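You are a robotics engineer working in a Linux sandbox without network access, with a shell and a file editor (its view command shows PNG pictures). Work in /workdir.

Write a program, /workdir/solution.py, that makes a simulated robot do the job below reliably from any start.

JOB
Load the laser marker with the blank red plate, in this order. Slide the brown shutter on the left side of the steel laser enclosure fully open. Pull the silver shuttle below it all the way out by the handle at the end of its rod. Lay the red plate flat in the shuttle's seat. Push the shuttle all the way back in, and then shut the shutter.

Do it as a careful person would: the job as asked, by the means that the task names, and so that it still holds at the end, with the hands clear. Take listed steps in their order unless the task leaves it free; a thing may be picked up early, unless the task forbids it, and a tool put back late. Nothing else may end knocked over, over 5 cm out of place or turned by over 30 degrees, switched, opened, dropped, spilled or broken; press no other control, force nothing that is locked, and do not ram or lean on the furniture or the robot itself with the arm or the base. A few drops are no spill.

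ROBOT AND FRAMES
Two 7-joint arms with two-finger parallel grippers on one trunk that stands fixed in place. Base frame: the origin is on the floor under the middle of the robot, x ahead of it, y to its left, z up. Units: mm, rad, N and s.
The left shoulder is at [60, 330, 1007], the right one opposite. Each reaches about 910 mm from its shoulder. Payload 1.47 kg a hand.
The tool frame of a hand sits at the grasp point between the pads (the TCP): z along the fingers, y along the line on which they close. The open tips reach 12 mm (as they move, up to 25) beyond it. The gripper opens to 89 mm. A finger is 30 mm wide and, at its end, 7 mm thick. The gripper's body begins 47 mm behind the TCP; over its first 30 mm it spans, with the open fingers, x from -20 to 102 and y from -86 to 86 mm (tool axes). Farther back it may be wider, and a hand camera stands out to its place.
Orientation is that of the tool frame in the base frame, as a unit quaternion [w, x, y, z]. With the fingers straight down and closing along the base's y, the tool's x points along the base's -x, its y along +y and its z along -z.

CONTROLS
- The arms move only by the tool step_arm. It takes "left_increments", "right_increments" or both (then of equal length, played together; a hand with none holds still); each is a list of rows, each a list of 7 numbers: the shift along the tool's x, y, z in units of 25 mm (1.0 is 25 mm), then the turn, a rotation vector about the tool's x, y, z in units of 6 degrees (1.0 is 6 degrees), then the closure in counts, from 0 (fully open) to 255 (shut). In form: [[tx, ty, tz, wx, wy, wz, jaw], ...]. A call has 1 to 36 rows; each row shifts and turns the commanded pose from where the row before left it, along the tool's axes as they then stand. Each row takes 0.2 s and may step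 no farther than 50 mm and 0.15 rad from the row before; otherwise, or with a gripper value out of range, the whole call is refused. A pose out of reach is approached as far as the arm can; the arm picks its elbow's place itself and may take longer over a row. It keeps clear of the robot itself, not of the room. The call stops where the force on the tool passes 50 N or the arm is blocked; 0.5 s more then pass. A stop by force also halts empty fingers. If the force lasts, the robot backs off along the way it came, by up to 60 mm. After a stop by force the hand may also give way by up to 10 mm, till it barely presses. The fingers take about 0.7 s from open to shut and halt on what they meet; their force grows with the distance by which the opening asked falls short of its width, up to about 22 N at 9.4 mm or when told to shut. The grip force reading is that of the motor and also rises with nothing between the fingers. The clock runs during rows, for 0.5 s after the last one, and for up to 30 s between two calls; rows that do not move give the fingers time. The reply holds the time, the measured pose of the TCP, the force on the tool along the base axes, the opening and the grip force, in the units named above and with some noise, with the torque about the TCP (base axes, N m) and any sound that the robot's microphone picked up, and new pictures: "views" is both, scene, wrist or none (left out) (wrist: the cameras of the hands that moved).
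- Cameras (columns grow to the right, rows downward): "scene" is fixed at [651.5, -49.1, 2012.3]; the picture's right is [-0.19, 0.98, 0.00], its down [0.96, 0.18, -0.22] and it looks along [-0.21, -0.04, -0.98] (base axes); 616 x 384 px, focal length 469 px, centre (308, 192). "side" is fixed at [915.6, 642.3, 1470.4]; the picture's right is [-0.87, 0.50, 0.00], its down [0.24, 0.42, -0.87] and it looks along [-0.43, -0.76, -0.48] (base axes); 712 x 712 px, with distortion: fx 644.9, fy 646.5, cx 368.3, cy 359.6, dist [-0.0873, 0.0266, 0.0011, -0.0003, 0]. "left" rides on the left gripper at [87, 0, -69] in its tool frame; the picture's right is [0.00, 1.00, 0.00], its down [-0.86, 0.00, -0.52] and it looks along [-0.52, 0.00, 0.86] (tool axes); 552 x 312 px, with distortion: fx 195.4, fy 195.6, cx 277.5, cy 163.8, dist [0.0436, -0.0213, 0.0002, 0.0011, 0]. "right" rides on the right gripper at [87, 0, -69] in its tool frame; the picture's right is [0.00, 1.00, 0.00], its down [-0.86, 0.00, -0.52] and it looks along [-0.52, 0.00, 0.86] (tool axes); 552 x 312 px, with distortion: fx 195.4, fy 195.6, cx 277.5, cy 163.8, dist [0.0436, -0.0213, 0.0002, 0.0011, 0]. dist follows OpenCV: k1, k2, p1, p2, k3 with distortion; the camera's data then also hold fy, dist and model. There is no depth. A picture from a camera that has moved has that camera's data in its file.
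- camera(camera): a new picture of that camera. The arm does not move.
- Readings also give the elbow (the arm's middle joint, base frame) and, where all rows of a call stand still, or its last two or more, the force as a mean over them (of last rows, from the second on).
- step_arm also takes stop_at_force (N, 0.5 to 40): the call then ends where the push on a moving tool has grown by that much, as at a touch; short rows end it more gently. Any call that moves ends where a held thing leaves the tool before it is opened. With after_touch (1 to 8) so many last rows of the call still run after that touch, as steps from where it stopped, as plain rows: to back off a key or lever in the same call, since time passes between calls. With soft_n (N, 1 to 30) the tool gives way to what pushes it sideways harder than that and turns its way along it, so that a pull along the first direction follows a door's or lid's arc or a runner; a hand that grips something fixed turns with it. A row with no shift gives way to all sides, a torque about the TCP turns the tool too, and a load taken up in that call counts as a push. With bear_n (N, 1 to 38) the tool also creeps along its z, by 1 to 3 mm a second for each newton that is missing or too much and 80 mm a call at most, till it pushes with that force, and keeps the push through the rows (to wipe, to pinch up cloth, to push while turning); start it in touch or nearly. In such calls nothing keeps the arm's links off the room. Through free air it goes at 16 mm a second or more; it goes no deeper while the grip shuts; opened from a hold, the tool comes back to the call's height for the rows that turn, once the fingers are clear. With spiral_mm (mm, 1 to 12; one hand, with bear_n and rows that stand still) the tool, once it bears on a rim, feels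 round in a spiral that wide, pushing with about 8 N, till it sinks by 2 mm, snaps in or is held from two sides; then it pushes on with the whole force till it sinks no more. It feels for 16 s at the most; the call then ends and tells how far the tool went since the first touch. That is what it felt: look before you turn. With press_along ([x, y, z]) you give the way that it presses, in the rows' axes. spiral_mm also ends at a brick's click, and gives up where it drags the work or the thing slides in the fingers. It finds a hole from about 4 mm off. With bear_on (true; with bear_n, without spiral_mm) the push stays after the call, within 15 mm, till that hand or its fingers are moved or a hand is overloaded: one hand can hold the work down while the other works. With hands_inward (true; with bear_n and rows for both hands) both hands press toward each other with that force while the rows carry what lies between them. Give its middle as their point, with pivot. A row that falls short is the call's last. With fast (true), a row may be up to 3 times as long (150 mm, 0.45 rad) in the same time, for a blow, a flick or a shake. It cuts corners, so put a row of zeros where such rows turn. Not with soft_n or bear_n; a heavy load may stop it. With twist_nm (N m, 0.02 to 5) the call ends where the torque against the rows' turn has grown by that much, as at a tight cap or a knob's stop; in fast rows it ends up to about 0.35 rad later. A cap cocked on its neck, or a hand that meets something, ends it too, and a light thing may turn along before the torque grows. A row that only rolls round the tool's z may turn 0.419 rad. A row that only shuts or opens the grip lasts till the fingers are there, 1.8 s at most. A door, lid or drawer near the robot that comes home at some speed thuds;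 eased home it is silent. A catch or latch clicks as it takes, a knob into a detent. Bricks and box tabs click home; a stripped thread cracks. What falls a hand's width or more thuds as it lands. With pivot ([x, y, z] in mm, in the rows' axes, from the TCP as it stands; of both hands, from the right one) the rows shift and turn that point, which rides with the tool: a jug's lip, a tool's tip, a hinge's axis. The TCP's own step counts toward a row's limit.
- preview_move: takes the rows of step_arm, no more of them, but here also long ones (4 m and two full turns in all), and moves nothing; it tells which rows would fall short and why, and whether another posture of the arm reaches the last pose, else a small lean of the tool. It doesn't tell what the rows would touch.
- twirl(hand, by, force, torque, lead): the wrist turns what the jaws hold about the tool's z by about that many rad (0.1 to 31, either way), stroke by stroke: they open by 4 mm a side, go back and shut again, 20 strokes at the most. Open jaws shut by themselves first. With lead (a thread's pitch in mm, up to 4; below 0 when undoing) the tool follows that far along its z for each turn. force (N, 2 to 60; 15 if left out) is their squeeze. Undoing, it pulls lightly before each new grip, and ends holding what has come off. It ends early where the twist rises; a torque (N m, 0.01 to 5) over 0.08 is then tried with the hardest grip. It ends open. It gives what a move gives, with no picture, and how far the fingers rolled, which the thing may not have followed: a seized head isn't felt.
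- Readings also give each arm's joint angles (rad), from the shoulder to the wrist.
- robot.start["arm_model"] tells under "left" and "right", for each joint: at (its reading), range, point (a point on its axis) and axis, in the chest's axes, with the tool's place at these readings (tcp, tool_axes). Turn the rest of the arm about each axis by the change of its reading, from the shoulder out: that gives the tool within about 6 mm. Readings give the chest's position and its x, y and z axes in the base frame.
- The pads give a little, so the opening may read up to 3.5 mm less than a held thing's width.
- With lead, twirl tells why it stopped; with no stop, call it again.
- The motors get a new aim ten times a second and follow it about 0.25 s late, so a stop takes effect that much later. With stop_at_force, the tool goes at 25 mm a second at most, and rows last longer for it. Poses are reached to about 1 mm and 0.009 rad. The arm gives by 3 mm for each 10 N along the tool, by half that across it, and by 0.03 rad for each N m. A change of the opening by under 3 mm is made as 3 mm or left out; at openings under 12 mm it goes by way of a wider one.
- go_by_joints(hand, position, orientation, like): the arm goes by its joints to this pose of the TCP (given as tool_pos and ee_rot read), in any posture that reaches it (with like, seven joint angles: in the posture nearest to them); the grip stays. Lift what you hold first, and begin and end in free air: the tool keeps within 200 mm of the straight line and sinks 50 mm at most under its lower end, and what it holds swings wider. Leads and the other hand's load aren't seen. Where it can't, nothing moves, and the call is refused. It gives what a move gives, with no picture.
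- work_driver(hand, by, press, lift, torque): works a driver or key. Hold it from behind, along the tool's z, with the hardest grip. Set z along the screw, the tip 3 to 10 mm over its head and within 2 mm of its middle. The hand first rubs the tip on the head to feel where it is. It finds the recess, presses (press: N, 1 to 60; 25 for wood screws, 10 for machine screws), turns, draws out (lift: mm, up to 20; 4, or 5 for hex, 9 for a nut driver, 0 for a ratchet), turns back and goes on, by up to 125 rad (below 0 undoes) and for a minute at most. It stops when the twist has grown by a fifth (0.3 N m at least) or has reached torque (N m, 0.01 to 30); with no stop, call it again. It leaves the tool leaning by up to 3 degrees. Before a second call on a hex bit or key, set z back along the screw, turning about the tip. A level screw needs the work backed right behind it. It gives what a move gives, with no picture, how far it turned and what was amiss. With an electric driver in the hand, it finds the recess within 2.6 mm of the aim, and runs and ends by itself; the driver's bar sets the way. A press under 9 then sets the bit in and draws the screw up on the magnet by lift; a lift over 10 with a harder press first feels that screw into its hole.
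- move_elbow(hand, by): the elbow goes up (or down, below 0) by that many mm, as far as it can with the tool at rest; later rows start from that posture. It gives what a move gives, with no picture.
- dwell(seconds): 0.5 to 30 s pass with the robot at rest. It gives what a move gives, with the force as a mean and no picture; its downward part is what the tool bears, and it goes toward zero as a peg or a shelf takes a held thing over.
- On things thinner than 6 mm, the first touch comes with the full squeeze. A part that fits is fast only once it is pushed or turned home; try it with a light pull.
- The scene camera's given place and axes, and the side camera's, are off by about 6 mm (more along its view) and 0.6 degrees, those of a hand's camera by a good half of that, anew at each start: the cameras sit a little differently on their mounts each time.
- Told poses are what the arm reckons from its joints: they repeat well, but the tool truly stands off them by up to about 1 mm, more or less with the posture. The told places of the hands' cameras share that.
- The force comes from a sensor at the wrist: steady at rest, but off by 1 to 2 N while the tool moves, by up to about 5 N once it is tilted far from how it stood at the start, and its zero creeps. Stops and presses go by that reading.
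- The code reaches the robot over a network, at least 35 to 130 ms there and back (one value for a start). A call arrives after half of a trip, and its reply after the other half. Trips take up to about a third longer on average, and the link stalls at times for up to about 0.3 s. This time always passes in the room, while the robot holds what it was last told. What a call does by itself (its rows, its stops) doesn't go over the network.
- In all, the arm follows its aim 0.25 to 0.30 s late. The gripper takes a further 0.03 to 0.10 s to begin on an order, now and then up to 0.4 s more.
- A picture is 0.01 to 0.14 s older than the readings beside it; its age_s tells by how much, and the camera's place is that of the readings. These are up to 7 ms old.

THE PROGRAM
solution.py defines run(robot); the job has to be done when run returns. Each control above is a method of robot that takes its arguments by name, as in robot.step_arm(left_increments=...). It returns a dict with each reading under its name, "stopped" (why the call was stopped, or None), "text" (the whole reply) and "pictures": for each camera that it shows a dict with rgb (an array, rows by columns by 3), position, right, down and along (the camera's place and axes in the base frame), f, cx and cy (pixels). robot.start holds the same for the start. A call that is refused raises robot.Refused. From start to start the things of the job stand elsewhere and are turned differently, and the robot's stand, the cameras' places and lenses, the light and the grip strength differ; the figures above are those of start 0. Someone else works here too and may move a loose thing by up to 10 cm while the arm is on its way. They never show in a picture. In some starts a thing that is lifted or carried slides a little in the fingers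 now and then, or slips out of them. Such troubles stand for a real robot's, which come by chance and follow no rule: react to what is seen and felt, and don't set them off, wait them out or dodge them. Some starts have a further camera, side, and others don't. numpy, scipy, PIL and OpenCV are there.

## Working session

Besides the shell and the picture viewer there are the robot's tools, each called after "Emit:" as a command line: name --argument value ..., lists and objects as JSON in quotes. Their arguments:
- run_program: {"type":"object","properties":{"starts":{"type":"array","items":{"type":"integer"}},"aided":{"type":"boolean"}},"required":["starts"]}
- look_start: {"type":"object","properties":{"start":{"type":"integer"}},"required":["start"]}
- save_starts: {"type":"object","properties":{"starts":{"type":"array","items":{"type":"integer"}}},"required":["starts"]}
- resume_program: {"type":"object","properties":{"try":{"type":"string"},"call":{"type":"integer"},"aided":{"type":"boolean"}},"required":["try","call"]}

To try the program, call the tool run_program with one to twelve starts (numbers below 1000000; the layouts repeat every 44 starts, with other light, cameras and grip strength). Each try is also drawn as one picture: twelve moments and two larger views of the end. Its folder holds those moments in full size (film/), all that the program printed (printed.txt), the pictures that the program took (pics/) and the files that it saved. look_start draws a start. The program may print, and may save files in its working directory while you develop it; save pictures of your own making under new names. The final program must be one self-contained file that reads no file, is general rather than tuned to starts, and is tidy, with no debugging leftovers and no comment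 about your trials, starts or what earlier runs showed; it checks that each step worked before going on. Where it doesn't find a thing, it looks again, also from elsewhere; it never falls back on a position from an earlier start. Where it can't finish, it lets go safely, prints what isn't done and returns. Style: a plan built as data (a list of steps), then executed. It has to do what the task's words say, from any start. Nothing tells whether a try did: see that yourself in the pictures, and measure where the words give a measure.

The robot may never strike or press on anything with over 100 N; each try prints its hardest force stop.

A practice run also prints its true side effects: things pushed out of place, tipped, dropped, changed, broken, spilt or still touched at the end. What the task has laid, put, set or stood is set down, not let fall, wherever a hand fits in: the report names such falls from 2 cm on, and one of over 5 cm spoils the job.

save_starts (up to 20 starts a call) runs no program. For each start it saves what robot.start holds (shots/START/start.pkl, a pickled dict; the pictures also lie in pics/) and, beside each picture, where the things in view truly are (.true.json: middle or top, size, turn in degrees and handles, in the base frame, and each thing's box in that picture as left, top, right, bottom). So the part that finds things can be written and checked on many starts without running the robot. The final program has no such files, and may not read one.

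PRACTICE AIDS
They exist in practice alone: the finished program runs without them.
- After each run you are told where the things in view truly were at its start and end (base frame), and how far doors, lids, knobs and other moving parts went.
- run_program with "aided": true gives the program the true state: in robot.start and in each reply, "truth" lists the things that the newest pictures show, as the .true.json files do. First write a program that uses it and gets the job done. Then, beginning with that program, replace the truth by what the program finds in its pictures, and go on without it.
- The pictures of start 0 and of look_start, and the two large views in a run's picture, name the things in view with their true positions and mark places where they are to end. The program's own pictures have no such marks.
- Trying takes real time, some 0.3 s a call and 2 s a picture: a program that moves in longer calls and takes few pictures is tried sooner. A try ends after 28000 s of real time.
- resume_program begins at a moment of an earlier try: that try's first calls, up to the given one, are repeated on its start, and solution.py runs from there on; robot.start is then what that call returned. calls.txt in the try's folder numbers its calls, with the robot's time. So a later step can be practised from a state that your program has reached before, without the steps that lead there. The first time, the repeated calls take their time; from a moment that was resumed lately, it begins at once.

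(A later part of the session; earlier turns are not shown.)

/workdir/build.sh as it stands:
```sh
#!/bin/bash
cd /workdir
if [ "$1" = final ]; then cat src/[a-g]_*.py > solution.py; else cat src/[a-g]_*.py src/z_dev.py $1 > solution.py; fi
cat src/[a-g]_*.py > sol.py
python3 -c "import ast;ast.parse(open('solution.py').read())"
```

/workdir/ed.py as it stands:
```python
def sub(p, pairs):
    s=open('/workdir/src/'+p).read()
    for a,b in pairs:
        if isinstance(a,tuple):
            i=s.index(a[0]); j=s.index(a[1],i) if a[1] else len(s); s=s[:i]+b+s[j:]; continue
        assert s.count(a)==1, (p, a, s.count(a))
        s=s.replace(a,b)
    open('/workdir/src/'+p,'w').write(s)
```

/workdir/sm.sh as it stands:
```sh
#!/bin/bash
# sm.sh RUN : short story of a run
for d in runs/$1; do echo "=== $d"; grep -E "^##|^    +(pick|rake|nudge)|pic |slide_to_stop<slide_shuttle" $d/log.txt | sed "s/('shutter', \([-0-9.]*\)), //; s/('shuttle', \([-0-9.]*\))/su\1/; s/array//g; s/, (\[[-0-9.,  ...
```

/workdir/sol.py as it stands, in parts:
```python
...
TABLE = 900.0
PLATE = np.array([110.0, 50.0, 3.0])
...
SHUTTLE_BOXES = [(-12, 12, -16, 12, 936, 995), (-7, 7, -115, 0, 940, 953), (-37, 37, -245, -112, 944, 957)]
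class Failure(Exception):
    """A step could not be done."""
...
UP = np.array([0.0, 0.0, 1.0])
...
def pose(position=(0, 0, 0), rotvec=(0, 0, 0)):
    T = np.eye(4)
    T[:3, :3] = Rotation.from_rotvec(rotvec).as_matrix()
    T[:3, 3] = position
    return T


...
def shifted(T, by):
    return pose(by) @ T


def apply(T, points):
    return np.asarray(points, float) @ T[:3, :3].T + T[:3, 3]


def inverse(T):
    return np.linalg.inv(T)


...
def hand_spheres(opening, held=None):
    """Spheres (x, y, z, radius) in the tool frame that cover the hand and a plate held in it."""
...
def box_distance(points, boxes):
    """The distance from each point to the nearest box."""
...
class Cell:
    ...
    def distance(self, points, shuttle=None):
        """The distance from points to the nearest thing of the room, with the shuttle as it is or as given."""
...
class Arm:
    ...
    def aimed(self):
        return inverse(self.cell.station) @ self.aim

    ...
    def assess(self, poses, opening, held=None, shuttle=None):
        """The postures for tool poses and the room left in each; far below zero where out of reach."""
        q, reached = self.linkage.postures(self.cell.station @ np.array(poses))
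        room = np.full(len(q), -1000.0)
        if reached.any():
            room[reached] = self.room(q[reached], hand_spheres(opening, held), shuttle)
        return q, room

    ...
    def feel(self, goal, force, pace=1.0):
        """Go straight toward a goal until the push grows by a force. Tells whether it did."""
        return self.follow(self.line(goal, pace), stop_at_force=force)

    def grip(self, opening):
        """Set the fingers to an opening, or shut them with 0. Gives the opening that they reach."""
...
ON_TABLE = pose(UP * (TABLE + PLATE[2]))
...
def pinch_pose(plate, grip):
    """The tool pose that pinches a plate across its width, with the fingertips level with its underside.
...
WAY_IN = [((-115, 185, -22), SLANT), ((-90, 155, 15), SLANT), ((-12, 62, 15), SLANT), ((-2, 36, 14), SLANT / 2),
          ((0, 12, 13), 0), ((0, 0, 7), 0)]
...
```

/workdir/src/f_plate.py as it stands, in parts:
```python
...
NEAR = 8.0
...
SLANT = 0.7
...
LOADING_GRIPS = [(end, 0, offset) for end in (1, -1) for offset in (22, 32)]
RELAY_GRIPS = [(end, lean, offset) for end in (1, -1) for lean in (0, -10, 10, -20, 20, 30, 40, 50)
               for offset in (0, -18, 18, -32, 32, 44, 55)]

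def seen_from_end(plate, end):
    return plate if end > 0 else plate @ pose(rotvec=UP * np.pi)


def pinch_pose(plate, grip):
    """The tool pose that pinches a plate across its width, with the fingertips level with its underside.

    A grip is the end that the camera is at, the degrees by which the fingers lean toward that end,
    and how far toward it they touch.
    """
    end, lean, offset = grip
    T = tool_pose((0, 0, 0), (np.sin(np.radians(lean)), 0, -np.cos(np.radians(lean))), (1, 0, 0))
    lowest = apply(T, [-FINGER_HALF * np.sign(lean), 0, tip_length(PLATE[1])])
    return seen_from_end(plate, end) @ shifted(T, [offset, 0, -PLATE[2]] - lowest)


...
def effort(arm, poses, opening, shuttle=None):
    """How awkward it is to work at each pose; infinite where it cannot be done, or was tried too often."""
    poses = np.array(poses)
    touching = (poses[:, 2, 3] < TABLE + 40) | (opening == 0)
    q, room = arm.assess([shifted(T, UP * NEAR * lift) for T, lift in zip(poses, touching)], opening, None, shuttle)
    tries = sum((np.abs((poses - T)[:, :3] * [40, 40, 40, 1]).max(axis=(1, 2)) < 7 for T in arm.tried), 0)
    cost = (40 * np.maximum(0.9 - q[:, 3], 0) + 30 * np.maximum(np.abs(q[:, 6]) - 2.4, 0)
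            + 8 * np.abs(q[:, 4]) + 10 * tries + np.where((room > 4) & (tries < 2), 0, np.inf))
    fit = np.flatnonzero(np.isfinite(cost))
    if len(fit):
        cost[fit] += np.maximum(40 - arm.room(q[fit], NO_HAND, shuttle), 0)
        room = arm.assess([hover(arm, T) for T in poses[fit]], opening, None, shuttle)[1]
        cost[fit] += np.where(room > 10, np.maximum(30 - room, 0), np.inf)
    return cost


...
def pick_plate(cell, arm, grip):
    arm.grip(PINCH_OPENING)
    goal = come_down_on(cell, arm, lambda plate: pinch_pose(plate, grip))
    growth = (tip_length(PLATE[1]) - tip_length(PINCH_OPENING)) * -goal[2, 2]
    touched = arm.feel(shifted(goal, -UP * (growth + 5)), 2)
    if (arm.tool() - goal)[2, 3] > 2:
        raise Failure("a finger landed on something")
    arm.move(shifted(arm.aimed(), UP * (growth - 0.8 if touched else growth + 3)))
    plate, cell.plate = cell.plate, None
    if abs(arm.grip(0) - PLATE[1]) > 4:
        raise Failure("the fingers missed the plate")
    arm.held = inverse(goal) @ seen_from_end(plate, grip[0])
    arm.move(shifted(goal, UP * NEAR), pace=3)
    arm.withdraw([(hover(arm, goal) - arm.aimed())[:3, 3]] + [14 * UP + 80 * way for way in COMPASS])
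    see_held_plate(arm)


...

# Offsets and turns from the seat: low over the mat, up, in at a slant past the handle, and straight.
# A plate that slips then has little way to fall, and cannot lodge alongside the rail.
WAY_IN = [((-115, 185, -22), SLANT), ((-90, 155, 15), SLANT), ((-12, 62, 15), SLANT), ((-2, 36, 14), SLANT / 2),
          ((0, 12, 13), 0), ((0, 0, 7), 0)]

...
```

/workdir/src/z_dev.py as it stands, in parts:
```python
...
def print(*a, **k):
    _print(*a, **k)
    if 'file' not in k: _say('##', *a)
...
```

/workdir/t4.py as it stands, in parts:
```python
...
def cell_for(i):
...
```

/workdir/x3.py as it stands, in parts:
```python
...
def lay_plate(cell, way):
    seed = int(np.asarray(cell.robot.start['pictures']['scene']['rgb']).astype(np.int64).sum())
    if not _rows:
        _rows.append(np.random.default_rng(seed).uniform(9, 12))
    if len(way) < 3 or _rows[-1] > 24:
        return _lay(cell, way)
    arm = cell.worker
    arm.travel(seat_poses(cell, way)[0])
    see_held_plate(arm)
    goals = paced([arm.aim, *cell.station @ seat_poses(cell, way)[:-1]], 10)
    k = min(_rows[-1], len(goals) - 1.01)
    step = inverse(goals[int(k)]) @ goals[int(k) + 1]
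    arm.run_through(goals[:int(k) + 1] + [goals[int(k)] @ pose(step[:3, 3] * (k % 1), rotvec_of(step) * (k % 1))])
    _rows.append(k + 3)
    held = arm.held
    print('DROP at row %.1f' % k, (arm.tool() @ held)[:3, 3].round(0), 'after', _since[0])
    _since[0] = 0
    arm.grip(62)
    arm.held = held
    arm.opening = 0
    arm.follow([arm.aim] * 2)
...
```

```bash
cd /workdir && cat t4.py | head -80; grep -h "grip<pick_plate" runs/026_*/log.txt | sed 's/.* w \([0-9.]*\) .*/\1/' | sort -n | uniq -c | head -30
```

```text
import os,dv,time,sys,traceback
from sol import *
np.set_printoptions(precision=2,suppress=True,linewidth=200)
class R: pass
def cell_for(i):
    r=R(); r.start=dv.start(i); c=Cell(r); st=dv.station(i); c.station=pose([*st[:2],0],UP*st[2]); c.worker=c.arms[1]
    c.seat=pose(SEAT+[1.5,-0.7,0],UP*np.pi/2); c.worst=1e3; c.swings=0
    def put(a,T,q): c.readings.update({a.name+'_joint angles':q,a.name+'_tool_pos':T[:3,3],a.name+'_ee_rot':np.roll(Rotation.from_matrix(T[:3,:3]).as_quat(),1),a.name+'_width':a.opening or (50 if a.held is not None else 22)})
    def call(control,**k):
        for a in c.arms:
            if k.get('hand')==a.name: put(a,a.told(),np.array(k['like'])); c.swings+=1; os.environ.get('V') and print('  swing',np.array(k['like']))
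            rows=k.get(a.name+'_increments')
            if rows:
                T=a.aim.copy(); q=a.read('joint angles')[None]
                for row in rows:
                    assert np.linalg.norm(row[:3])<=2 and np.linalg.norm(row[3:6])*6<8.59,row
                    T=T@pose(np.array(row[:3])*25,np.radians(row[3:6])*6); q,ok=a.linkage.solve(T[None],q,10)
                    if not ok[0]: print('   IKFAIL',i,q,(inverse(c.station)@T)[:3,3])
                    rm=a.room(q,np.zeros((0,4)))[0]
                    if rm<c.worst:
                        c.worst=rm; ce,ra=a.linkage.spheres(q,np.zeros((0,4))); p=apply(inverse(c.station),ce[0]); k_=np.argmin(c.distance(p)-ra); c.where=(k_,p[k_].round(),(inverse(c.station)@T)[:3,3].round(),q[0])
                if os.environ.get('V'): print(a.name[0],(inverse(c.station)@T)[:3,3].round(),q[0],len(rows))
                put(a,T,q[0]); c.n+=1
        return {'stopped':None}
    c.call=call; c.n=0
    P=[inverse(c.station)@pose(np.add(t['centre'],[0,0,2]),UP*np.radians(t['yaw'])) for t in dv.things(i) if t['name']=='blank plate']
    c.plate=P[0]; c.blue_plate=P[1] if len(P)>1 else None
    return c
def mock_pick(c,x,g):
    x.grip(66); make_way_for(x); G=pinch_pose(c.plate,g); x.travel(hover(x,G)); x.move(shifted(G,UP*8)); x.held=inverse(G)@seen_from_end(c.plate,g[0]); x.grip(0)
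    x.withdraw([(hover(x, G) - x.aimed())[:3, 3]] + [14 * UP + 80 * way for way in COMPASS])
def one(i):
    import sol
    sol.see_held_plate=lambda a:True
    c=cell_for(i); a=c.worker; t=time.time(); out=[]
    try:
        make_way_for(a)
        for p,az in SURVEY: a.travel(leaned(a,[tool_pose(p,-UP,heading(np.radians(az)))])[0])
        for _ in range(5):
            if plate_is_in_reach(c): break
            for x,g in relay_pinches(c)[:6]:
                s=seen_from_end(c.plate,g[0]); sp=handover_spot(c,x,inverse(pinch_pose(c.plate,g))@s,s)
                if sp is not None and np.isfinite(loading_effort(c,[sp]).min()):
                    out.append((x.name,g,sp[:2,3].tolist(),round(np.degrees(bearing(sp[:,0])))))
                    mock_pick(c,x,g); G=sp@inverse(x.held); x.travel(hover(x,G)); x.grip(66); c.plate=sp; break
            else:
                x,s,sh=best_rake(c,-60); out.append(('rake',x.name,s[:2],round(np.degrees(s[2])),sh[:2].round().tolist()))
                x.grip(0); make_way_for(x); G=rake_pose(c.plate,s); x.travel(hover(x,G)); x.move(shifted(G,UP*2)); x.move(shifted(G,sh+2*UP)); x.move(hover(x,x.aimed())); c.plate=shifted(c.plate,sh*0.7)
        slide_shutter(c,100.); slide_shuttle(c,150.); out.append('lean %.0f'%np.degrees(np.arcsin(a.tool()[0,2])))
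        a.look=lambda:None; view_seat(c)
        mock_pick(c,a,LOADING_GRIPS[np.argmin(loading_effort(c,[c.plate])[0])])
        P=seat_poses(c,WAY_IN); out.append(np.degrees(np.arcsin([T[0,2] for T in P])).round().astype(int)); out.append(a.assess(P,50,a.held)[1].round().astype(int))
        lay_plate(c,WAY_IN); view_seat(c)
        slide_shuttle(c,0.); slide_shutter(c,0.); park_hands(c)
    except (Failure,ValueError) as e: out.append(e); out.append(traceback.format_exc().split('\n')[1:-3:3])
    return ' '.join(map(str,(i,c.n,'swings',c.swings,'link room %.0f'%c.worst,c.where if os.environ.get('V') else '','%.0fs'%(time.time()-t),*out)))
if __name__=='__main__':
    from multiprocessing import Pool
    with Pool(2) as p:
        for line in p.imap(one,list(map(int,sys.argv[1:])) or range(44)): print(line,flush=True)
     14 49.9
      4 50.0
      1 50.1
      2 50.2
      1 50.4
      1 65.6
      8 65.9
     10 66.0
      4 66.1
      1 66.5
      1 66.9
```

```bash
cd /workdir && cat > t18.py <<'E'
from t4 import *
c=cell_for(1); a=c.worker; c.shuttle=150.; c.shutter=100.
def rooms(way,off):
    P=ON_TABLE; held=inverse(pinch_pose(P,(1,0,off)))@P
    out=[]
    for (o0,t0),(o1,t1) in zip(way,way[1:]):
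        r=[]
        for f in np.linspace(0,1,12):
            pl=shifted(c.seat@pose(rotvec=UP*(t0+f*(t1-t0))),np.add(o0,f*np.subtract(o1,o0)))
            T=pl@inverse(held); h=hand_spheres(50,held); p=apply(T,h[:,:3])
            post=box_distance(p,np.add(SHUTTLE_BOXES[:1],[0,0,150,150,0,0]))-h[:,3]
            r.append([(c.distance(p)-h[:,3]).min(),post.min()])
        out.append(np.min(r,axis=0).round().astype(int).tolist())
    return out
S=0.7
for name,way in dict(old=WAY_IN,
  new=[((-115,185,-22),S),((-90,160,15),S),((0,95,15),S),((0,60,15),S*.85),((0,36,14),S/2),((0,12,13),0)],
  new2=[((-115,185,-22),S),((-90,160,15),S),((-4,88,15),S),((0,60,15),S*.85),((0,36,14),S/2),((0,12,13),0)],
  new3=[((-115,185,-22),.8),((-90,160,15),.8),((-4,92,15),.8),((0,60,15),S*.85),((0,36,14),S/2),((0,12,13),0)]).items():
    for off in (10,22,32,44): print(name,off,rooms(way,off))
E
python3 t18.py
```

```text
old 10 [[30, 37], [8, 18], [8, 44], [7, 60], [1, 65]]
old 22 [[30, 37], [8, 18], [8, 44], [9, 55], [4, 59]]
old 32 [[30, 37], [8, 18], [8, 41], [9, 53], [4, 55]]
old 44 [[30, 37], [8, 18], [8, 32], [9, 50], [4, 49]]
new 10 [[30, 35], [4, 6], [4, 9], [4, 42], [7, 59]]
new 22 [[30, 35], [3, 3], [4, 9], [4, 42], [8, 55]]
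new 32 [[30, 35], [1, 1], [4, 9], [4, 42], [8, 52]]
new 44 [[30, 35], [-2, -2], [2, 2], [4, 34], [8, 50]]
new2 10 [[30, 35], [4, 9], [4, 17], [4, 42], [7, 59]]
new2 22 [[30, 35], [4, 8], [4, 17], [4, 42], [8, 55]]
new2 32 [[30, 35], [4, 7], [4, 17], [4, 42], [8, 52]]
new2 44 [[30, 35], [4, 5], [4, 9], [4, 34], [8, 50]]
new3 10 [[29, 29], [4, 9], [4, 18], [4, 42], [7, 59]]
new3 22 [[29, 29], [4, 8], [4, 18], [4, 42], [8, 55]]
new3 32 [[29, 29], [4, 8], [4, 14], [4, 42], [8, 52]]
new3 44 [[29, 29], [4, 7], [4, 8], [4, 34], [8, 50]]
```

```bash
cd /workdir && python3 - <<'E'
from ed import sub
sub('f_plate.py', [
("""RELAY_GRIPS = [(end, lean, offset) for end in (1, -1) for lean in (0, -10, 10, -20, 20, 30, 40, 50)
               for offset in (0, -18, 18, -32, 32, 44, 55)]""",
"""RELAY_GRIPS = [(end, lean, offset) for end in (1, -1) for lean in (0, -10, 10, -20, 20, 30, 40, 50)
               for offset in (0, -18, 18, -32, 32, 44, 55) if offset < 50 or lean <= 0]"""),
("""    A grip is the end that the camera is at, the degrees by which the fingers lean toward that end,
    and how far toward it they touch.
    \"\"\"
    end, lean, offset = grip
""","""    A grip is the end that the camera is at, the degrees by which the fingers lean toward that end,
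    and how far toward it they touch. If one long edge lies a little higher, the hand stays level with the lower.
    \"\"\"
    end, lean, offset = grip
    roll = np.clip(np.arctan2(plate[2, 1], plate[2, 2]), -0.35, 0.35)
    plate = plate @ pose(rotvec=(-roll, 0, 0)) @ pose(-UP * PLATE[1] / 2 * abs(np.sin(roll)))
"""),
("""    touching = (poses[:, 2, 3] < TABLE + 40) | (opening == 0)
    q, room = arm.assess([shifted(T, UP * NEAR * lift) for T, lift in zip(poses, touching)], opening, None, shuttle)
""","""    lifts = 4 * (poses[:, 2, 3] < TABLE + 40) if opening else np.full(len(poses), NEAR)
    q, room = arm.assess([shifted(T, UP * lift) for T, lift in zip(poses, lifts)], opening, None, shuttle)
"""),
("""    touched = arm.feel(shifted(goal, -UP * (growth + 5)), 2)
""","""    touched = arm.feel(shifted(goal, -UP * (growth + 10)), 2)
"""),
("""    if abs(arm.grip(0) - PLATE[1]) > 4:
        raise Failure("the fingers missed the plate")
    arm.held = inverse(goal) @ seen_from_end(plate, grip[0])
""","""    if abs(arm.grip(0) - PLATE[1]) > 5:
        raise Failure("the fingers missed the plate")
    arm.held = inverse(arm.aimed()) @ seen_from_end(plate, grip[0])
"""),
("""# Offsets and turns from the seat: low over the mat, up, in at a slant past the handle, and straight.
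# A plate that slips then has little way to fall, and cannot lodge alongside the rail.
WAY_IN = [((-115, 185, -22), SLANT), ((-90, 155, 15), SLANT), ((-12, 62, 15), SLANT), ((-2, 36, 14), SLANT / 2),
""","""# Offsets and turns from the seat: low over the mat, up, at a slant past the handle, along the rod, and straight.
# A plate that slips then has little way to fall, and does not lodge alongside the rail.
WAY_IN = [((-115, 185, -22), SLANT), ((-95, 153, 17), SLANT), ((-3, 86, 17), SLANT), ((0, 36, 15), SLANT / 2),
"""),
])
E
./build.sh && cat >> t18.py <<'E'
E
python3 t18.py | head -4; OMP_NUM_THREADS=1 python3 t4.py 2>&1 | cut -c1-200
```

```text
old 10 [[32, 40], [6, 13], [5, 18], [7, 60], [1, 65]]
old 22 [[32, 40], [6, 12], [5, 18], [8, 56], [4, 59]]
old 32 [[32, 40], [6, 10], [5, 18], [8, 53], [4, 55]]
old 44 [[32, 40], [6, 7], [5, 11], [8, 50], [4, 49]]
0 72 swings 10 link room 7  3s ('left', (-1, 0, 0), [-100.0, 210.0], -90) lean 2 [0 0 0 0 0 0] [32 36  6  8  9  4]
1 57 swings 2 link room 16  2s lean 0 [0 0 0 0 0 0] [31 36  6  8 10  4]
2 59 swings 5 link room 11  2s lean 0 [0 0 0 0 0 0] [32 36  6  8 10  4]
3 74 swings 15 link room 13  3s ('left', (1, 0, 0), [-100.0, 210.0], -30) lean 8 [0 0 0 0 0 0] [32 36  6  8  9  3]
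4 70 swings 7 link room 11  3s ('left', (-1, -20, 44), [-100.0, 210.0], 90) lean 0 [0 0 0 0 0 0] [31 36  6  8 10  4]
5 67 swings 10 link room 13  2s ('right', (-1, 20, -18), [-100.0, 210.0], -30) lean 8 [0 0 0 0 0 0] [32 36  6  8  9  3]
6 92 swings 16 link room 13  4s ('rake', 'left', (1, 30), 54, [-60.0, 2.0]) ('rake', 'left', (1, 0), 47, [-60.0, 2.0]) ('rake', 'left', (1, 0), 30, [-60.0, 2.0]) ('left', (1, 50, 0), [-100.0, 210.0], 
7 60 swings 3 link room 17  2s lean 0 [0 0 0 0 0 0] [31 36  6  8 10  4]
8 72 swings 14 link room 13  3s ('left', (-1, 0, 0), [-100.0, 210.0], -30) lean 0 [0 0 0 0 0 0] [32 36  6  8 10  4]
9 73 swings 11 link room 14  3s ('left', (-1, -20, 18), [-100.0, 210.0], 90) lean 0 [0 0 0 0 0 0] [32 36  6  8 10  4]
10 58 swings 6 link room 12  2s lean 0 [0 0 0 0 0 0] [31 36  6  8 10  4]
11 74 swings 12 link room 11  3s ('left', (1, 50, 0), [-60.0, 210.0], -30) lean 0 [0 0 0 0 0 0] [32 36  6  8 10  4]
12 59 swings 7 link room 21  2s lean 0 [0 0 0 0 0 0] [32 36  6  8 10  4]
13 57 swings 7 link room 11  2s lean 0 [0 0 0 0 0 0] [32 36  6  8 10  4]
14 66 swings 5 link room 21  3s ('right', (-1, 10, -18), [-100.0, 210.0], -30) lean 0 [0 0 0 0 0 0] [31 36  6  8 10  4]
15 59 swings 8 link room 23  2s lean 0 [0 0 0 0 0 0] [32 36  6  8 10  4]
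16 91 swings 15 link room 9  5s ('rake', 'left', (1, 0), 54, [-60.0, 7.0]) ('rake', 'left', (1, 0), 40, [-60.0, 7.0]) ('rake', 'left', (1, 0), 30, [-60.0, 7.0]) ('left', (1, 30, 0), [-100.0, 210.0], -
17 72 swings 13 link room 10  3s ('left', (1, 0, 0), [-100.0, 210.0], 90) lean 0 [0 0 0 0 0 0] [32 36  6  8 10  4]
18 68 swings 10 link room 21  2s ('right', (1, 50, -32), [-100.0, 210.0], -30) lean 0 [0 0 0 0 0 0] [32 36  6  8  9  3]
19 60 swings 8 link room 17  2s lean 0 [0 0 0 0 0 0] [32 36  6  8 10  4]
20 59 swings 4 link room 12  2s lean 0 [0 0 0 0 0 0] [32 36  6  8 10  4]
21 59 swings 7 link room 13  2s lean 4 [0 0 0 0 0 0] [32 36  6  8  9  3]
22 73 swings 11 link room 10  3s ('left', (1, 0, 0), [-100.0, 210.0], -90) lean 0 [0 0 0 0 0 0] [32 36  6  8 10  4]
23 73 swings 13 link room 11  3s ('left', (1, -10, 18), [-100.0, 210.0], 90) lean 8 [0 0 0 0 0 0] [32 36  6  8  9  3]
24 60 swings 6 link room 12  2s lean 0 [0 0 0 0 0 0] [31 36  6  8 10  4]
25 66 swings 6 link room 20  3s ('right', (1, 0, 0), [-100.0, 210.0], 120) lean 0 [0 0 0 0 0 0] [31 36  6  8 10  4]
26 69 swings 6 link room 11  3s ('left', (1, 0, 0), [-100.0, 210.0], -60) lean 0 [0 0 0 0 0 0] [31 36  6  8 10  4]
27 57 swings 5 link room 30  2s lean -0 [0 0 0 0 0 0] [31 36  6  8  9  3]
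28 67 swings 11 link room 14  2s ('right', (-1, 40, -18), [-100.0, 210.0], -30) lean 14 [0 0 4 6 6 6] [32 36 10  8  7  1]
29 58 swings 3 link room 13  2s lean 0 [0 0 0 0 0 0] [32 36  6  8 10  4]
30 73 swings 15 link room 13  3s ('left', (1, 40, 0), [-100.0, 210.0], -30) lean 8 [0 0 0 0 0 0] [32 36  6  8  9  3]
31 59 swings 3 link room 11  2s lean 0 [0 0 0 0 0 0] [31 36  6  8 10  4]
32 71 swings 13 link room 10  3s ('left', (-1, 30, -18), [-100.0, 210.0], -30) lean 2 [0 0 0 0 0 0] [32 36  6  8  9  4]
33 69 swings 7 link room 11  3s ('left', (-1, 20, -18), [-100.0, 210.0], -60) lean 0 [0 0 0 0 0 0] [31 36  6  8 10  4]
34 60 swings 8 link room 11  2s lean 8 [0 0 0 0 0 0] [32 36  6  8  9  3]
35 60 swings 5 link room 15  2s lean 0 [0 0 0 0 0 0] [32 36  6  8 10  4]
36 67 swings 9 link room 17  2s ('right', (1, 0, 0), [-100.0, 210.0], -30) lean 0 [0 0 0 0 0 0] [32 36  6  8 10  4]
37 66 swings 5 link room 12  3s ('right', (1, 0, -32), [-100.0, 210.0], -30) lean 0 [0 0 0 0 0 0] [31 36  6  8 10  4]
38 70 swings 12 link room 11  3s ('left', (-1, 0, 0), [-100.0, 210.0], -60) lean 0 [0 0 0 0 0 0] [32 36  6  8 10  4]
39 59 swings 6 link room 16  2s lean 0 [0 0 0 0 0 0] [31 36  6  8 10  4]
40 66 swings 4 link room 11  2s ('right', (-1, -20, 0), [-100.0, 210.0], -90) lean 0 [0 0 0 0 0 0] [31 36  6  8 10  4]
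41 60 swings 6 link room 23  2s lean 0 [0 0 0 0 0 0] [31 36  6  8 10  4]
42 70 swings 8 link room 10  2s ('right', (-1, 0, 0), [-100.0, 210.0], -30) lean 2 [0 0 0 0 0 0] [32 36  6  8  9  4]
43 68 swings 9 link room 17  3s ('right', (1, 0, 0), [-100.0, 210.0], -30) lean 0 [0 0 0 0 0 0] [32 36  6  8 10  4]
```

```bash
cd /workdir && sed -i 's/_rows.append(k + 3)/_rows.append(k + 2.3)/; s/_rows\[-1\] > 24/_rows[-1] > 22/' x3.py && ./build.sh x3.py
```

```text
(no output)
```

Emit:
run_program --starts '[1,41,43,7,2,10,21,34]' --aided true

```text
start 1: the program ran to its end; ended at 694 s after 389 calls; force stops 0; side effects: none; picture: runs/027_start1/film.png
truly, at the start (base frame, mm): laser shutter middle [614.0, -431.0, 999.0], slid to -0.0 (shut 0.0, open 100.0); marking shuttle middle [611.0, -484.0, 948.0], slid to 0.0 (shut 0.0, open 150.0); blank plate middle [524.0, 12.0, 901.0], turned 15.0 degrees; blank plate middle [610.0, 23.0, 901.0], turned -90.0 degrees; electric screwdriver middle [875.0, -119.0, 1102.0], turned -90.0 degrees
truly, at the end (base frame, mm): laser shutter middle [614.0, -431.0, 999.0], slid to -0.0 (shut 0.0, open 100.0); marking shuttle middle [611.0, -484.0, 948.0], slid to -0.0 (shut 0.0, open 150.0); blank plate middle [611.0, -520.0, 955.0], turned 91.0 degrees
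truly, parts that move: laser shutter slides from 0 (shut) to 100 (open) mm: -0 at the start, -0 to 100 on the way, -0 at the end; marking shuttle slides from 0 (shut) to 150 (open) mm: 0 at the start, 0 to 150 on the way, -0 at the end
find the laser marker
have the red plate within reach
slide the shutter fully open
pull the shuttle all the way out
lay the red plate flat in the seat
DROP at row 12.0 [-38.  83. 973.] after 1
  the plate left the fingers
  the plate left the fingers
DROP at row 14.3 [-20.  70. 974.] after 2
  the plate left the fingers
  the plate lies 2 mm from where it was expected
  the plate sits too awkwardly in the fingers
DROP at row 16.6 [ -4.  55. 974.] after 3
  the plate left the fingers
  the plate sits too awkwardly in the fingers
DROP at row 18.9 [  0.  30. 973.] after 2
  the plate left the fingers
DROP at row 21.2 [  2.   8. 972.] after 1
  the plate left the fingers
push the shuttle all the way in
shut the shutter
take the hands clear
The laser marker is loaded.

start 41: the program ran to its end; ended at 625 s after 364 calls; force stops 0; side effects: none; picture: runs/027_start41/film.png
truly, at the start (base frame, mm): laser shutter middle [564.0, -481.0, 999.0], slid to -0.0 (shut 0.0, open 100.0); marking shuttle middle [561.0, -534.0, 948.0], slid to 0.0 (shut 0.0, open 150.0); blank plate middle [511.0, -75.0, 901.0], turned -88.0 degrees; blank plate middle [653.0, 40.0, 901.0], turned -90.0 degrees
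truly, at the end (base frame, mm): laser shutter middle [564.0, -481.0, 999.0], slid to -0.0 (shut 0.0, open 100.0); marking shuttle middle [561.0, -534.0, 948.0], slid to -0.0 (shut 0.0, open 150.0); blank plate middle [563.0, -568.0, 955.0], turned 91.0 degrees
truly, parts that move: laser shutter slides from 0 (shut) to 100 (open) mm: -0 at the start, -0 to 100 on the way, -0 at the end; marking shuttle slides from 0 (shut) to 150 (open) mm: 0 at the start, 0 to 150 on the way, -0 at the end
find the laser marker
have the red plate within reach
slide the shutter fully open
pull the shuttle all the way out
lay the red plate flat in the seat
DROP at row 10.0 [-54.  95. 975.] after 1
  the plate left the fingers
DROP at row 12.3 [-35.  81. 975.] after 2
  the plate left the fingers
  the plate sits too awkwardly in the fingers
DROP at row 14.6 [-17.  68. 974.] after 2
  the plate left the fingers
  the plate sits too awkwardly in the fingers
DROP at row 16.9 [ -2.  51. 974.] after 3
  the plate left the fingers
DROP at row 19.2 [  2.  28. 973.] after 1
  the plate left the fingers
push the shuttle all the way in
shut the shutter
take the hands clear
The laser marker is loaded.

start 43: the program ran to its end; ended at 653 s after 401 calls; force stops 0; side effects: none; picture: runs/027_start43/film.png
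truly, at the start (base frame, mm): laser shutter middle [664.0, -381.0, 999.0], slid to -0.0 (shut 0.0, open 100.0); marking shuttle middle [661.0, -434.0, 948.0], slid to 0.0 (shut 0.0, open 150.0); blank plate middle [635.0, -141.0, 901.0], turned 32.0 degrees
truly, at the end (base frame, mm): laser shutter middle [664.0, -381.0, 999.0], slid to -0.0 (shut 0.0, open 100.0); marking shuttle middle [661.0, -434.0, 948.0], slid to -0.0 (shut 0.0, open 150.0); blank plate middle [661.0, -469.0, 955.0], turned 91.0 degrees
truly, parts that move: laser shutter slides from 0 (shut) to 100 (open) mm: -0 at the start, -0 to 100 on the way, -0 at the end; marking shuttle slides from 0 (shut) to 150 (open) mm: 0 at the start, 0 to 150 on the way, -0 at the end
find the laser marker
have the red plate within reach
slide the shutter fully open
pull the shuttle all the way out
lay the red plate flat in the seat
  the plate left the fingers
  the plate left the fingers
DROP at row 10.3 [-52.  92. 973.] after 3
  the plate left the fingers
DROP at row 12.6 [-33.  79. 974.] after 2
  the plate left the fingers
DROP at row 14.9 [-15.  66. 976.] after 1
  the plate left the fingers
  the plate sits too awkwardly in the fingers
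DROP at row 17.2 [ -2.  47. 974.] after 2
  the plate left the fingers
DROP at row 19.5 [ -1.  25. 973.] after 1
  the plate left the fingers
push the shuttle all the way in
shut the shutter
take the hands clear
The laser marker is loaded.

start 7: the program ran to its end; ended at 992 s after 603 calls; force stops 1, the hardest at 50 N; side effects: none; picture: runs/027_start7/film.png
truly, at the start (base frame, mm): laser shutter middle [614.0, -431.0, 999.0], slid to -0.0 (shut 0.0, open 100.0); marking shuttle middle [611.0, -484.0, 948.0], slid to 0.0 (shut 0.0, open 150.0); blank plate middle [662.0, -39.0, 901.0], turned 14.0 degrees; blank plate middle [563.0, 90.0, 901.0], turned -90.0 degrees
truly, at the end (base frame, mm): laser shutter middle [614.0, -431.0, 999.0], slid to -0.0 (shut 0.0, open 100.0); marking shuttle middle [611.0, -484.0, 948.0], slid to -0.0 (shut 0.0, open 150.0); blank plate middle [612.0, -520.0, 955.0], turned 92.0 degrees; shuttle seat top [611.0, -520.0, 954.0], turned -90.0 degrees
truly, parts that move: laser shutter slides from 0 (shut) to 100 (open) mm: -0 at the start, -0 to 99.8 on the way, -0 at the end; marking shuttle slides from 0 (shut) to 150 (open) mm: 0 at the start, 0 to 150 on the way, -0 at the end
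find the laser marker
have the red plate within reach
slide the shutter fully open
pull the shuttle all the way out
lay the red plate flat in the seat
  the plate left the fingers
DROP at row 10.7 [-48.  90. 973.] after 2
  the plate left the fingers
  the plate left the fingers
  the fingers missed the plate
  the fingers missed the plate
  the plate left the fingers
  the plate sits too awkwardly in the fingers
  the plate left the fingers
  the plate left the fingers
DROP at row 13.0 [-31.  76. 974.] after 8
  the plate left the fingers
  the plate lies 85 mm from where it was expected
DROP at row 15.3 [-11.  63. 974.] after 2
  the plate left the fingers
  the plate left the fingers
  the right arm met something on its way
DROP at row 17.6 [ -0.  45. 973.] after 3
  the plate left the fingers
  the plate is not where it was
  the plate left the fingers
DROP at row 19.9 [  1.  20. 972.] after 3
  the plate left the fingers
push the shuttle all the way in
shut the shutter
take the hands clear
The laser marker is loaded.

start 2: the program ran to its end; ended at 577 s after 342 calls; force stops 0; side effects: none; picture: runs/027_start2/film.png
truly, at the start (base frame, mm): laser shutter middle [614.0, -331.0, 999.0], slid to -0.0 (shut 0.0, open 100.0); marking shuttle middle [611.0, -384.0, 948.0], slid to 0.0 (shut 0.0, open 150.0); blank plate middle [520.0, -105.0, 901.0], turned 173.0 degrees; blank plate middle [610.0, 159.0, 901.0], turned -90.0 degrees; electric screwdriver middle [875.0, -19.0, 1102.0], turned -90.0 degrees
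truly, at the end (base frame, mm): laser shutter middle [614.0, -331.0, 999.0], slid to -0.0 (shut 0.0, open 100.0); marking shuttle middle [611.0, -384.0, 948.0], slid to -0.0 (shut 0.0, open 150.0); blank plate middle [612.0, -419.0, 955.0], turned 91.0 degrees
truly, parts that move: laser shutter slides from 0 (shut) to 100 (open) mm: -0 at the start, -0 to 100 on the way, -0 at the end; marking shuttle slides from 0 (shut) to 150 (open) mm: 0 at the start, 0 to 150 on the way, -0 at the end
find the laser marker
have the red plate within reach
slide the shutter fully open
pull the shuttle all the way out
lay the red plate flat in the seat
DROP at row 11.7 [-41.  83. 974.] after 1
  the plate left the fingers
DROP at row 14.0 [-21.  70. 974.] after 3
  the plate left the fingers
  the plate sits too awkwardly in the fingers
DROP at row 16.3 [ -4.  56. 974.] after 2
  the plate left the fingers
  the plate sits too awkwardly in the fingers
DROP at row 18.6 [ -0.  33. 973.] after 2
  the plate left the fingers
DROP at row 20.9 [  2.  11. 972.] after 1
  the plate left the fingers
push the shuttle all the way in
shut the shutter
take the hands clear
The laser marker is loaded.

start 10: the program ran to its end; ended at 826 s after 491 calls; force stops 0; side effects: none; picture: runs/027_start10/film.png
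truly, at the start (base frame, mm): laser shutter middle [564.0, -381.0, 999.0], slid to -0.0 (shut 0.0, open 100.0); marking shuttle middle [561.0, -434.0, 948.0], slid to 0.0 (shut 0.0, open 150.0); blank plate middle [509.0, -130.0, 901.0], turned 8.0 degrees
truly, at the end (base frame, mm): laser shutter middle [564.0, -381.0, 999.0], slid to -0.0 (shut 0.0, open 100.0); marking shuttle middle [561.0, -434.0, 948.0], slid to -0.0 (shut 0.0, open 150.0); blank plate middle [562.0, -469.0, 955.0], turned -88.0 degrees
truly, parts that move: laser shutter slides from 0 (shut) to 100 (open) mm: -0 at the start, -0 to 100 on the way, -0 at the end; marking shuttle slides from 0 (shut) to 150 (open) mm: 0 at the start, 0 to 150 on the way, -0 at the end
find the laser marker
have the red plate within reach
slide the shutter fully open
pull the shuttle all the way out
lay the red plate flat in the seat
  the plate left the fingers
DROP at row 9.7 [-56.  96. 974.] after 2
  the plate left the fingers
  the plate left the fingers
DROP at row 12.0 [-38.  82. 974.] after 3
  the plate left the fingers
DROP at row 14.3 [-20.  70. 974.] after 3
  the plate left the fingers
  the plate lies 2 mm from where it was expected
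  the plate lies 1 mm from where it was expected
  the plate sits too awkwardly in the fingers
DROP at row 16.6 [ -3.  54. 975.] after 4
  the plate left the fingers
  the plate sits too awkwardly in the fingers
DROP at row 18.9 [ -0.  30. 971.] after 2
  the plate left the fingers
DROP at row 21.2 [  2.   7. 971.] after 1
  the plate left the fingers
push the shuttle all the way in
shut the shutter
take the hands clear
The laser marker is loaded.

start 21: the program ran to its end; ended at 676 s after 408 calls; force stops 0; side effects: none; picture: runs/027_start21/film.png
truly, at the start (base frame, mm): laser shutter middle [714.0, -381.0, 999.0], slid to -0.0 (shut 0.0, open 100.0); marking shuttle middle [711.0, -434.0, 948.0], slid to 0.0 (shut 0.0, open 150.0); blank plate middle [619.0, -46.0, 901.0], turned -113.0 degrees; blank plate middle [639.0, 140.0, 901.0], turned -90.0 degrees
truly, at the end (base frame, mm): laser shutter middle [714.0, -381.0, 999.0], slid to -0.0 (shut 0.0, open 100.0); marking shuttle middle [711.0, -434.0, 948.0], slid to 0.0 (shut 0.0, open 150.0); blank plate middle [711.0, -469.0, 955.0], turned -88.0 degrees
truly, parts that move: laser shutter slides from 0 (shut) to 100 (open) mm: -0 at the start, -0 to 100 on the way, -0 at the end; marking shuttle slides from 0 (shut) to 150 (open) mm: 0 at the start, 0 to 150 on the way, 0 at the end
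find the laser marker
have the red plate within reach
slide the shutter fully open
pull the shuttle all the way out
lay the red plate flat in the seat
DROP at row 10.3 [-53.  93. 974.] after 1
  the plate left the fingers
  the plate left the fingers
DROP at row 12.6 [-33.  79. 973.] after 3
  the plate left the fingers
DROP at row 14.9 [-15.  67. 975.] after 1
  the plate left the fingers
  the plate left the fingers
  the plate left the fingers
DROP at row 17.2 [ -1.  49. 973.] after 3
  the plate left the fingers
  the plate left the fingers
DROP at row 19.5 [ -1.  24. 972.] after 2
  the plate left the fingers
push the shuttle all the way in
shut the shutter
take the hands clear
The laser marker is loaded.

start 34: the program ran to its end; ended at 1067 s after 612 calls; force stops 0; side effects: none; picture: runs/027_start34/film.png
truly, at the start (base frame, mm): laser shutter middle [714.0, -331.0, 999.0], slid to -0.0 (shut 0.0, open 100.0); marking shuttle middle [711.0, -384.0, 948.0], slid to 0.0 (shut 0.0, open 150.0); blank plate middle [651.0, -29.0, 901.0], turned -140.0 degrees; blank plate middle [603.0, 190.0, 901.0], turned -90.0 degrees
truly, at the end (base frame, mm): laser shutter middle [714.0, -331.0, 999.0], slid to -0.0 (shut 0.0, open 100.0); marking shuttle middle [711.0, -384.0, 948.0], slid to -0.0 (shut 0.0, open 150.0); blank plate middle [711.0, -418.0, 955.0], turned 90.0 degrees
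truly, parts that move: laser shutter slides from 0 (shut) to 100 (open) mm: -0 at the start, -0 to 100 on the way, -0 at the end; marking shuttle slides from 0 (shut) to 150 (open) mm: 0 at the start, 0 to 150 on the way, -0 at the end
find the laser marker
have the red plate within reach
slide the shutter fully open
pull the shuttle all the way out
lay the red plate flat in the seat
DROP at row 11.1 [-45.  88. 975.] after 1
  the plate left the fingers
  the plate left the fingers
DROP at row 13.4 [-27.  75. 973.] after 3
  the plate left the fingers
  the plate lies 1 mm from where it was expected
  the plate lies 1 mm from where it was expected
  the fingers missed the plate
  the plate sits too awkwardly in the fingers
DROP at row 15.7 [ -9.  61. 974.] after 5
  the plate left the fingers
  the plate left the fingers
DROP at row 18.0 [ -0.  42. 975.] after 2
  the plate left the fingers
  the plate left the fingers
DROP at row 20.3 [  1.  17. 972.] after 2
  the plate left the fingers
  the plate is not where it was
  the plate is not where it was
  the plate is not where it was
push the shuttle all the way in
shut the shutter
take the hands clear
The laser marker is loaded.
```

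```bash
cd /workdir && grep -v "fit_outline" runs/027_start7/log.txt | sed "s/array//g; s/  */ /g; s/('shutter', [-0-9.]*), //" | grep -B26 -A12 "met something" | cut -c1-230
```

```text
 handover_spot (([-140., 170., 903.]), ([ 0., 0., -60.])) cpu 0.5
 pick right (1, 0, 55) (([-18.5, 73.9, 946.4]), ([ 41. , 21.9, -39.9])) blue (([-49., 433., 903.]), ([ 0., 0., 90.]))
515.3 r grip<pick_plate<pick_plate 2 [ -38.5 92.1 1030.6] q [ 0.35 0.14 -0.2 1.7 0.02 1.31 -2.21] F [0.49 1.2 0.7 ] w 66.0 room 19/119 
519.9 r traverse<travel<come_down_on 19 [ -38.8 67.4 1043.8] q [ 0.42 -0.1 -0.15 2.05 -0.54 0.97 0.04] F [-0.2 0.6 1. ] w 66.0 room 45/159 
523.1 r traverse<travel<come_down_on 13 [ 6.2 57.9 1007.2] q [ 0.3 -0.04 -0.14 2.2 -0.88 0.53 1.48] F [0.1 0.3 0.7] w 66.0 room 22/103 
 pic 53 right see_plate<come_down_on<pick_plate [('shuttle', 150.0), ([-17.4, 73.2, 943.0], 140.0, 48), ([-49.9, 431.0, 901.0], -90.0, 0)]
 poses_from_corners [(([-18.6, 76.1, 22.4]), ([-39.7, -23.3, 141.3]))] cpu 0.0
 fit_plate None cpu 0.1
 fit_plate None cpu 0.1
 fit_plate ((([-19.3, 74. , 940.2]), ([-40.1, -22. , 139.8])), np.float64(0.98)) cpu 0.0
 fit_plate ((([-19.3, 73.9, 940.9]), ([ 40.3, 22.1, -40.2])), np.float64(0.98)) cpu 0.0
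524.7 r move<come_down_on<pick_plate 2 [ 5.1 50.1 997.5] q [ 0.3 -0.04 -0.15 2.21 -0.88 0.51 1.48] F [0.2 0.3 0.2] w 66.0 room 13/95 
 pic 54 right see_plate<come_down_on<pick_plate [('shuttle', 150.0), ([-17.4, 73.2, 943.0], 140.0, 48), ([-49.9, 431.0, 901.0], -90.0, 0)]
 poses_from_corners [(([-19.5, 78.7, 17.9]), ([ 37.8, 21.4, -39.8]))] cpu 0.0
 fit_plate None cpu 0.1
 fit_plate None cpu 0.1
 fit_plate ((([-19.4, 74.3, 940.6]), ([ 40.3, 21.7, -40.2])), np.float64(1.0)) cpu 0.0
 fit_plate ((([-19.3, 74. , 941.4]), ([ 40.4, 22. , -40.2])), np.float64(1.0)) cpu 0.0
525.9 r move<come_down_on<pick_plate 1 [ 5.3 50.4 997.8] q [ 0.3 -0.04 -0.15 2.21 -0.88 0.52 1.49] F [0.1 0.1 0.7] w 66.0 room 14/96 
530.4 r feel<pick_plate<pick_plate 21 [ 5.8 51.3 983. ] q [ 0.29 -0.01 -0.15 2.22 -0.93 0.5 1.54] F [0.1 0.2 1.6] w 66.0 room -1/92 stopped in row 20 (right hand): the force on the tool changed by as much as 
531.2 r move<pick_plate<pick_plate 1 [ 5.4 51.1 984. ] q [ 0.29 -0.01 -0.15 2.22 -0.92 0.5 1.53] F [-0. 0.2 0.8] w 66.0 room -1/92 
532.6 r grip<pick_plate<pick_plate 2 [ 5.1 50.6 986.7] q [ 0.29 -0.02 -0.15 2.22 -0.93 0.5 1.53] F [ 1.11 -0.79 3.5 ] w 48.8 room 1/93 
534.3 r move<pick_plate<pick_plate 5 [ 5.1 50.5 998.3] q [ 0.29 -0.04 -0.14 2.21 -0.89 0.52 1.49] F [ 0.1 0.5 -0.1] w 48.8 room 3/96 
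536.1 r move<withdraw<pick_plate 2 [ 3.1 61.6 1013.4] q [ 0.31 -0.05 -0.13 2.19 -0.86 0.57 1.47] F [-2.5 0.48 5.4 ] w 8.4 room 21/113 stopped in row 2 (right hand): the held thing left the tool; the commanded 
## the plate left the fingers
537.6 r traverse<travel<examine 12 [ -1.9 68.9 1010.5] q [ 0.33 -0.01 -0.1 2.09 -0.68 0.75 1.58] F [-0. 0.3 0.4] w 0.0 room 30/128 stopped in row 4 (right hand): the held thing left the tool; the commanded 
## the right arm met something on its way
 pic 55 scene find_plate<bring_plate_near<load_plate [('shuttle', 139.7), ([-28.3, 62.2, 937.0], 155.0, 39), ([-49.9, 431.0, 901.0], -90.0, 0)]
 pic 56 side find_plate<bring_plate_near<load_plate [('shuttle', 139.7), ([-28.3, 62.2, 937.0], 155.0, 39), ([-49.9, 431.0, 901.0], -90.0, 0)]
539.3 r traverse<travel<examine 3 [ -38.2 86. 1034. ] q [ 0.36 -0.13 -0.06 2.15 -0.67 0.83 1.61] F [0. 0. 0.6] w 0.0 room 47/161 
541.5 r traverse<travel<examine 7 [ -70.7 210.8 1020.1] q [ 0.4 0.14 -0. 1.71 0. 1.28 1.18] F [0.2 0. 1.1] w 0.0 room 62/178 
542.6 r untwist 0 [ -70.7 210.4 1019.9] q [ 0.62 0.15 -0.24 1.71 0.04 1.28 1.16] 
544.2 r grip<examine<find_plate 2 [ -71.1 210.8 1020. ] q [ 0.62 0.15 -0.24 1.72 0.04 1.28 1.16] F [0.1 0. 0.7] w 88.8 room 75/181 
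 pic 57 right see_plate<examine<find_plate [('shuttle', 139.7), ([-28.3, 62.2, 937.0], 155.0, 39), ([-49.9, 431.0, 901.0], -90.0, 0)]
547.0 r traverse<travel<examine 9 [ -75.7 420.8 1020.5] q [ 0.73 0.58 -0.03 1.09 0.01 1.47 0.71] F [0.3 0.2 0.9] w 88.8 room 75/149 
548.1 r untwist 0 [ -75.7 420.4 1020. ] q [ 0.87 0.59 -0.26 1.09 0.14 1.48 0.65] 
549.1 r grip<examine<find_plate 2 [ -75.7 420.5 1020. ] q [ 0.87 0.59 -0.26 1.09 0.14 1.48 0.65] F [0.5 0.5 0. ] w 88.8 room 74/152 
 pic 58 right see_plate<examine<find_plate [('shuttle', 139.7), ([-28.3, 62.2, 937.0], 155.0, 39), ([-49.9, 431.0, 901.0], -90.0, 0)]
552.8 r traverse<travel<examine 14 [ -9.7 31.5 1100.6] q [ 0.47 0.27 -0.54 1.36 0.14 1.54 0.74] F [0.4 0.6 0.6] w 88.8 room 27/93 
```

```bash
cd /workdir && ./sm.sh 027_start34 "DROP at row 20" | cut -c1-130 | uniq | head -40; ./sm.sh 027_start7 | cut -c1-110 | grep -v slide_to | uniq | head -24
```

```text
=== runs/027_start34
## DROP at row 20.3 [ 1. 17. 972.] after 2
## the plate left the fingers
      truth [su146.5, ([-0.6, 19.5, 958.0], 115.0, 0)
 nudge (([ 0.2, 17.6, 958.5]), ([ -0.6, 1.2, -64.9]))
      truth [su139.2, ([-0.5, -3.5, 958.0], 101.0, 0)
669.7 r feel<slide_to_stop<slide_shuttle 1 [ -0.1 145.4 986.1] q [ 0.49 0.83 -0.21 0.81 0. 1.44 -1.21] F [5. 0.91 1.7 ] w 23.6 roo
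676.1 r feel<slide_to_stop<slide_shuttle 29 [ -0.1 163.4 986. ] q [ 0.5 0.93 -0.2 0.63 0.01 1.53 -1.18] F [ 4.52 -8.29 2.2 ] w 23.
 nudge (([ 0.6, -4.6, 959.1]), ([ -0.1, -0.6, -79. ]))
      truth [su150.0, ([-0.6, 7.5, 958.0], 101.0, 0)
## the plate is not where it was
696.8 r feel<slide_to_stop<slide_shuttle 1 [ -0.1 145. 984.4] q [ 0.54 0.85 -0.32 0.8 0.09 1.44 -1.24] F [7.8 1.12 1.4 ] w 24.0 ro
701.2 r feel<slide_to_stop<slide_shuttle 29 [ 0. 151.1 984.6] q [ 0.53 0.91 -0.31 0.69 0.09 1.51 -1.23] F [9.49 2.62 1.4 ] w 23.6 
 nudge (([ 2. , 6.6, 957.1]), ([ 0.6, 0.5, -79.1]))
      truth [su146.1, ([-0.5, 3.5, 958.0], 101.0, 0)
      truth [su146.1, ([-0.5, 3.5, 958.0], 101.0, 0)]
      truth [su142.4, ([-0.5, -5.5, 958.0], 97.0, 0)
727.8 r feel<slide_to_stop<slide_shuttle 1 [ 0.1 145.3 984.3] q [ 0.51 0.85 -0.26 0.78 0.04 1.45 -1.23] F [10.3 1.42 1. ] w 23.6 r
734.1 r feel<slide_to_stop<slide_shuttle 29 [ 0.1 158.4 984.5] q [ 0.5 0.93 -0.25 0.63 0.04 1.53 -1.21] F [11.79 2.72 1.9 ] w 23.1
 nudge (([ -0.1, -6.4, 959.4]), ([ -0.1, -0.6, -83.3]))
      truth [su145.2, ([-0.5, -2.5, 958.0], 97.0, 0)
      truth [su136.8, ([0.5, -26.5, 957.0], 92.0, 1)
761.6 r feel<slide_to_stop<slide_shuttle 1 [ -0.1 145.3 984.8] q [ 0.49 0.85 -0.21 0.78 0. 1.45 -1.21] F [4.7 1.41 1.7 ] w 23.1 ro
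768.0 r feel<slide_to_stop<slide_shuttle 29 [ -0.1 165.2 984.6] q [ 0.49 0.95 -0.2 0.59 0.01 1.55 -1.18] F [10.31 -3.18 3.2 ] w 23
 nudge (([ 1.3, -27.9, 958.6]), ([ 1.8, 0.1, 92.5]))
      truth [su147.2, ([0.5, -16.5, 957.0], 92.0, 1)]
## the plate is not where it was
      truth [su147.2, ([0.5, -16.5, 957.0], 92.0, 1)
827.4 r feel<slide_to_stop<slide_shuttle 1 [ -0. 144.5 984.9] q [ 0.49 0.83 -0.2 0.81 -0.01 1.43 -1.21] F [7.7 1.22 1.5 ] w 24.0 r
832.7 r feel<slide_to_stop<slide_shuttle 29 [ -0.1 153.9 984.8] q [ 0.48 0.91 -0.19 0.67 -0.01 1.51 -1.2 ] F [10.9 2.32 1.8 ] w 23
 nudge (([ 6.1, -14.1, 953.2]), ([ 0.1, -0.2, -87.7]))
      truth [su145.8, ([0.5, -17.5, 957.0], 92.0, 1)
## the plate is not where it was
888.4 r feel<slide_to_stop<slide_shuttle 1 [ 0.1 145.7 984.8] q [ 0.5 0.84 -0.23 0.8 0.02 1.44 -1.22] F [7.3 1.82 0.9 ] w 24.0 roo
893.8 r feel<slide_to_stop<slide_shuttle 29 [ 0.1 154.8 985.2] q [ 0.49 0.92 -0.22 0.66 0.02 1.52 -1.21] F [10.29 3.12 1.8 ] w 23.
 nudge (([ 6.5, -15.6, 952.9]), ([ 0.1, -0.1, -87.6]))
      truth [su146.0, ([0.5, -17.5, 957.0], 92.0, 1)
      truth [su146.0, ([0.5, -17.5, 957.0], 92.0, 1)]
      truth [su145.4, ([1.5, -28.5, 957.0], 91.0, 1)
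921.2 r feel<slide_to_stop<slide_shuttle 1 [ 0.1 145.2 984.1] q [ 0.48 0.84 -0.18 0.79 -0.02 1.45 -1.21] F [7.9 1.22 0.5 ] w 24.0 
=== runs/027_start7
## DROP at row 10.7 [-48. 90. 973.] after 2
## the plate left the fingers
      truth [su150.0, ([-56.4, 81.0, 907.0], 114.0, 12)
 pick right (1, 50, -32) (([-55.9, 80. , 907.5]), ([ -0.3, 13.2, -65.5]))
## the plate left the fingers
      truth [su150.0, ([-67.4, 70.9, 906.0], 133.0, 13)
 pick right (-1, 0, 22) (([-67.9, 69.3, 908.5]), ([ -3. , 10.6, -47.1]))
## the fingers missed the plate
      truth [su150.0, ([-67.4, 69.9, 906.0], 134.0, 13)
 pick right (-1, 0, 32) (([-67.7, 70.1, 908.1]), ([ -1. , 14.3, -46.3]))
## the fingers missed the plate
      truth [su150.0, ([-68.3, 65.9, 906.0], 139.0, 13)
 pick right (-1, 0, 22) (([-69.1, 66. , 908.4]), ([ -1.1, 14.5, -40.6]))
## the plate left the fingers
      truth [su150.0, ([-73.3, 62.8, 907.0], 151.0, 11)
 pick right (-1, 0, 22) (([-72.5, 61.7, 907.1]), ([ 0.3, 13.4, -29. ]))
## the plate sits too awkwardly in the fingers
## the plate left the fingers
      truth [su150.0, ([-130.7, 113.4, 901.0], 158.0, 0)
 pick right (1, 0, 22) (([-130.2, 113.5, 903. ]), ([ 0. , 0. , 158.6]))
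## the plate left the fingers
      truth [su150.0, ([-143.7, 114.3, 901.0], 156.0, 0)
 pick right (1, 0, 22) (([-143.6, 113.8, 903. ]), ([ 0. , 0. , 155.6]))
```

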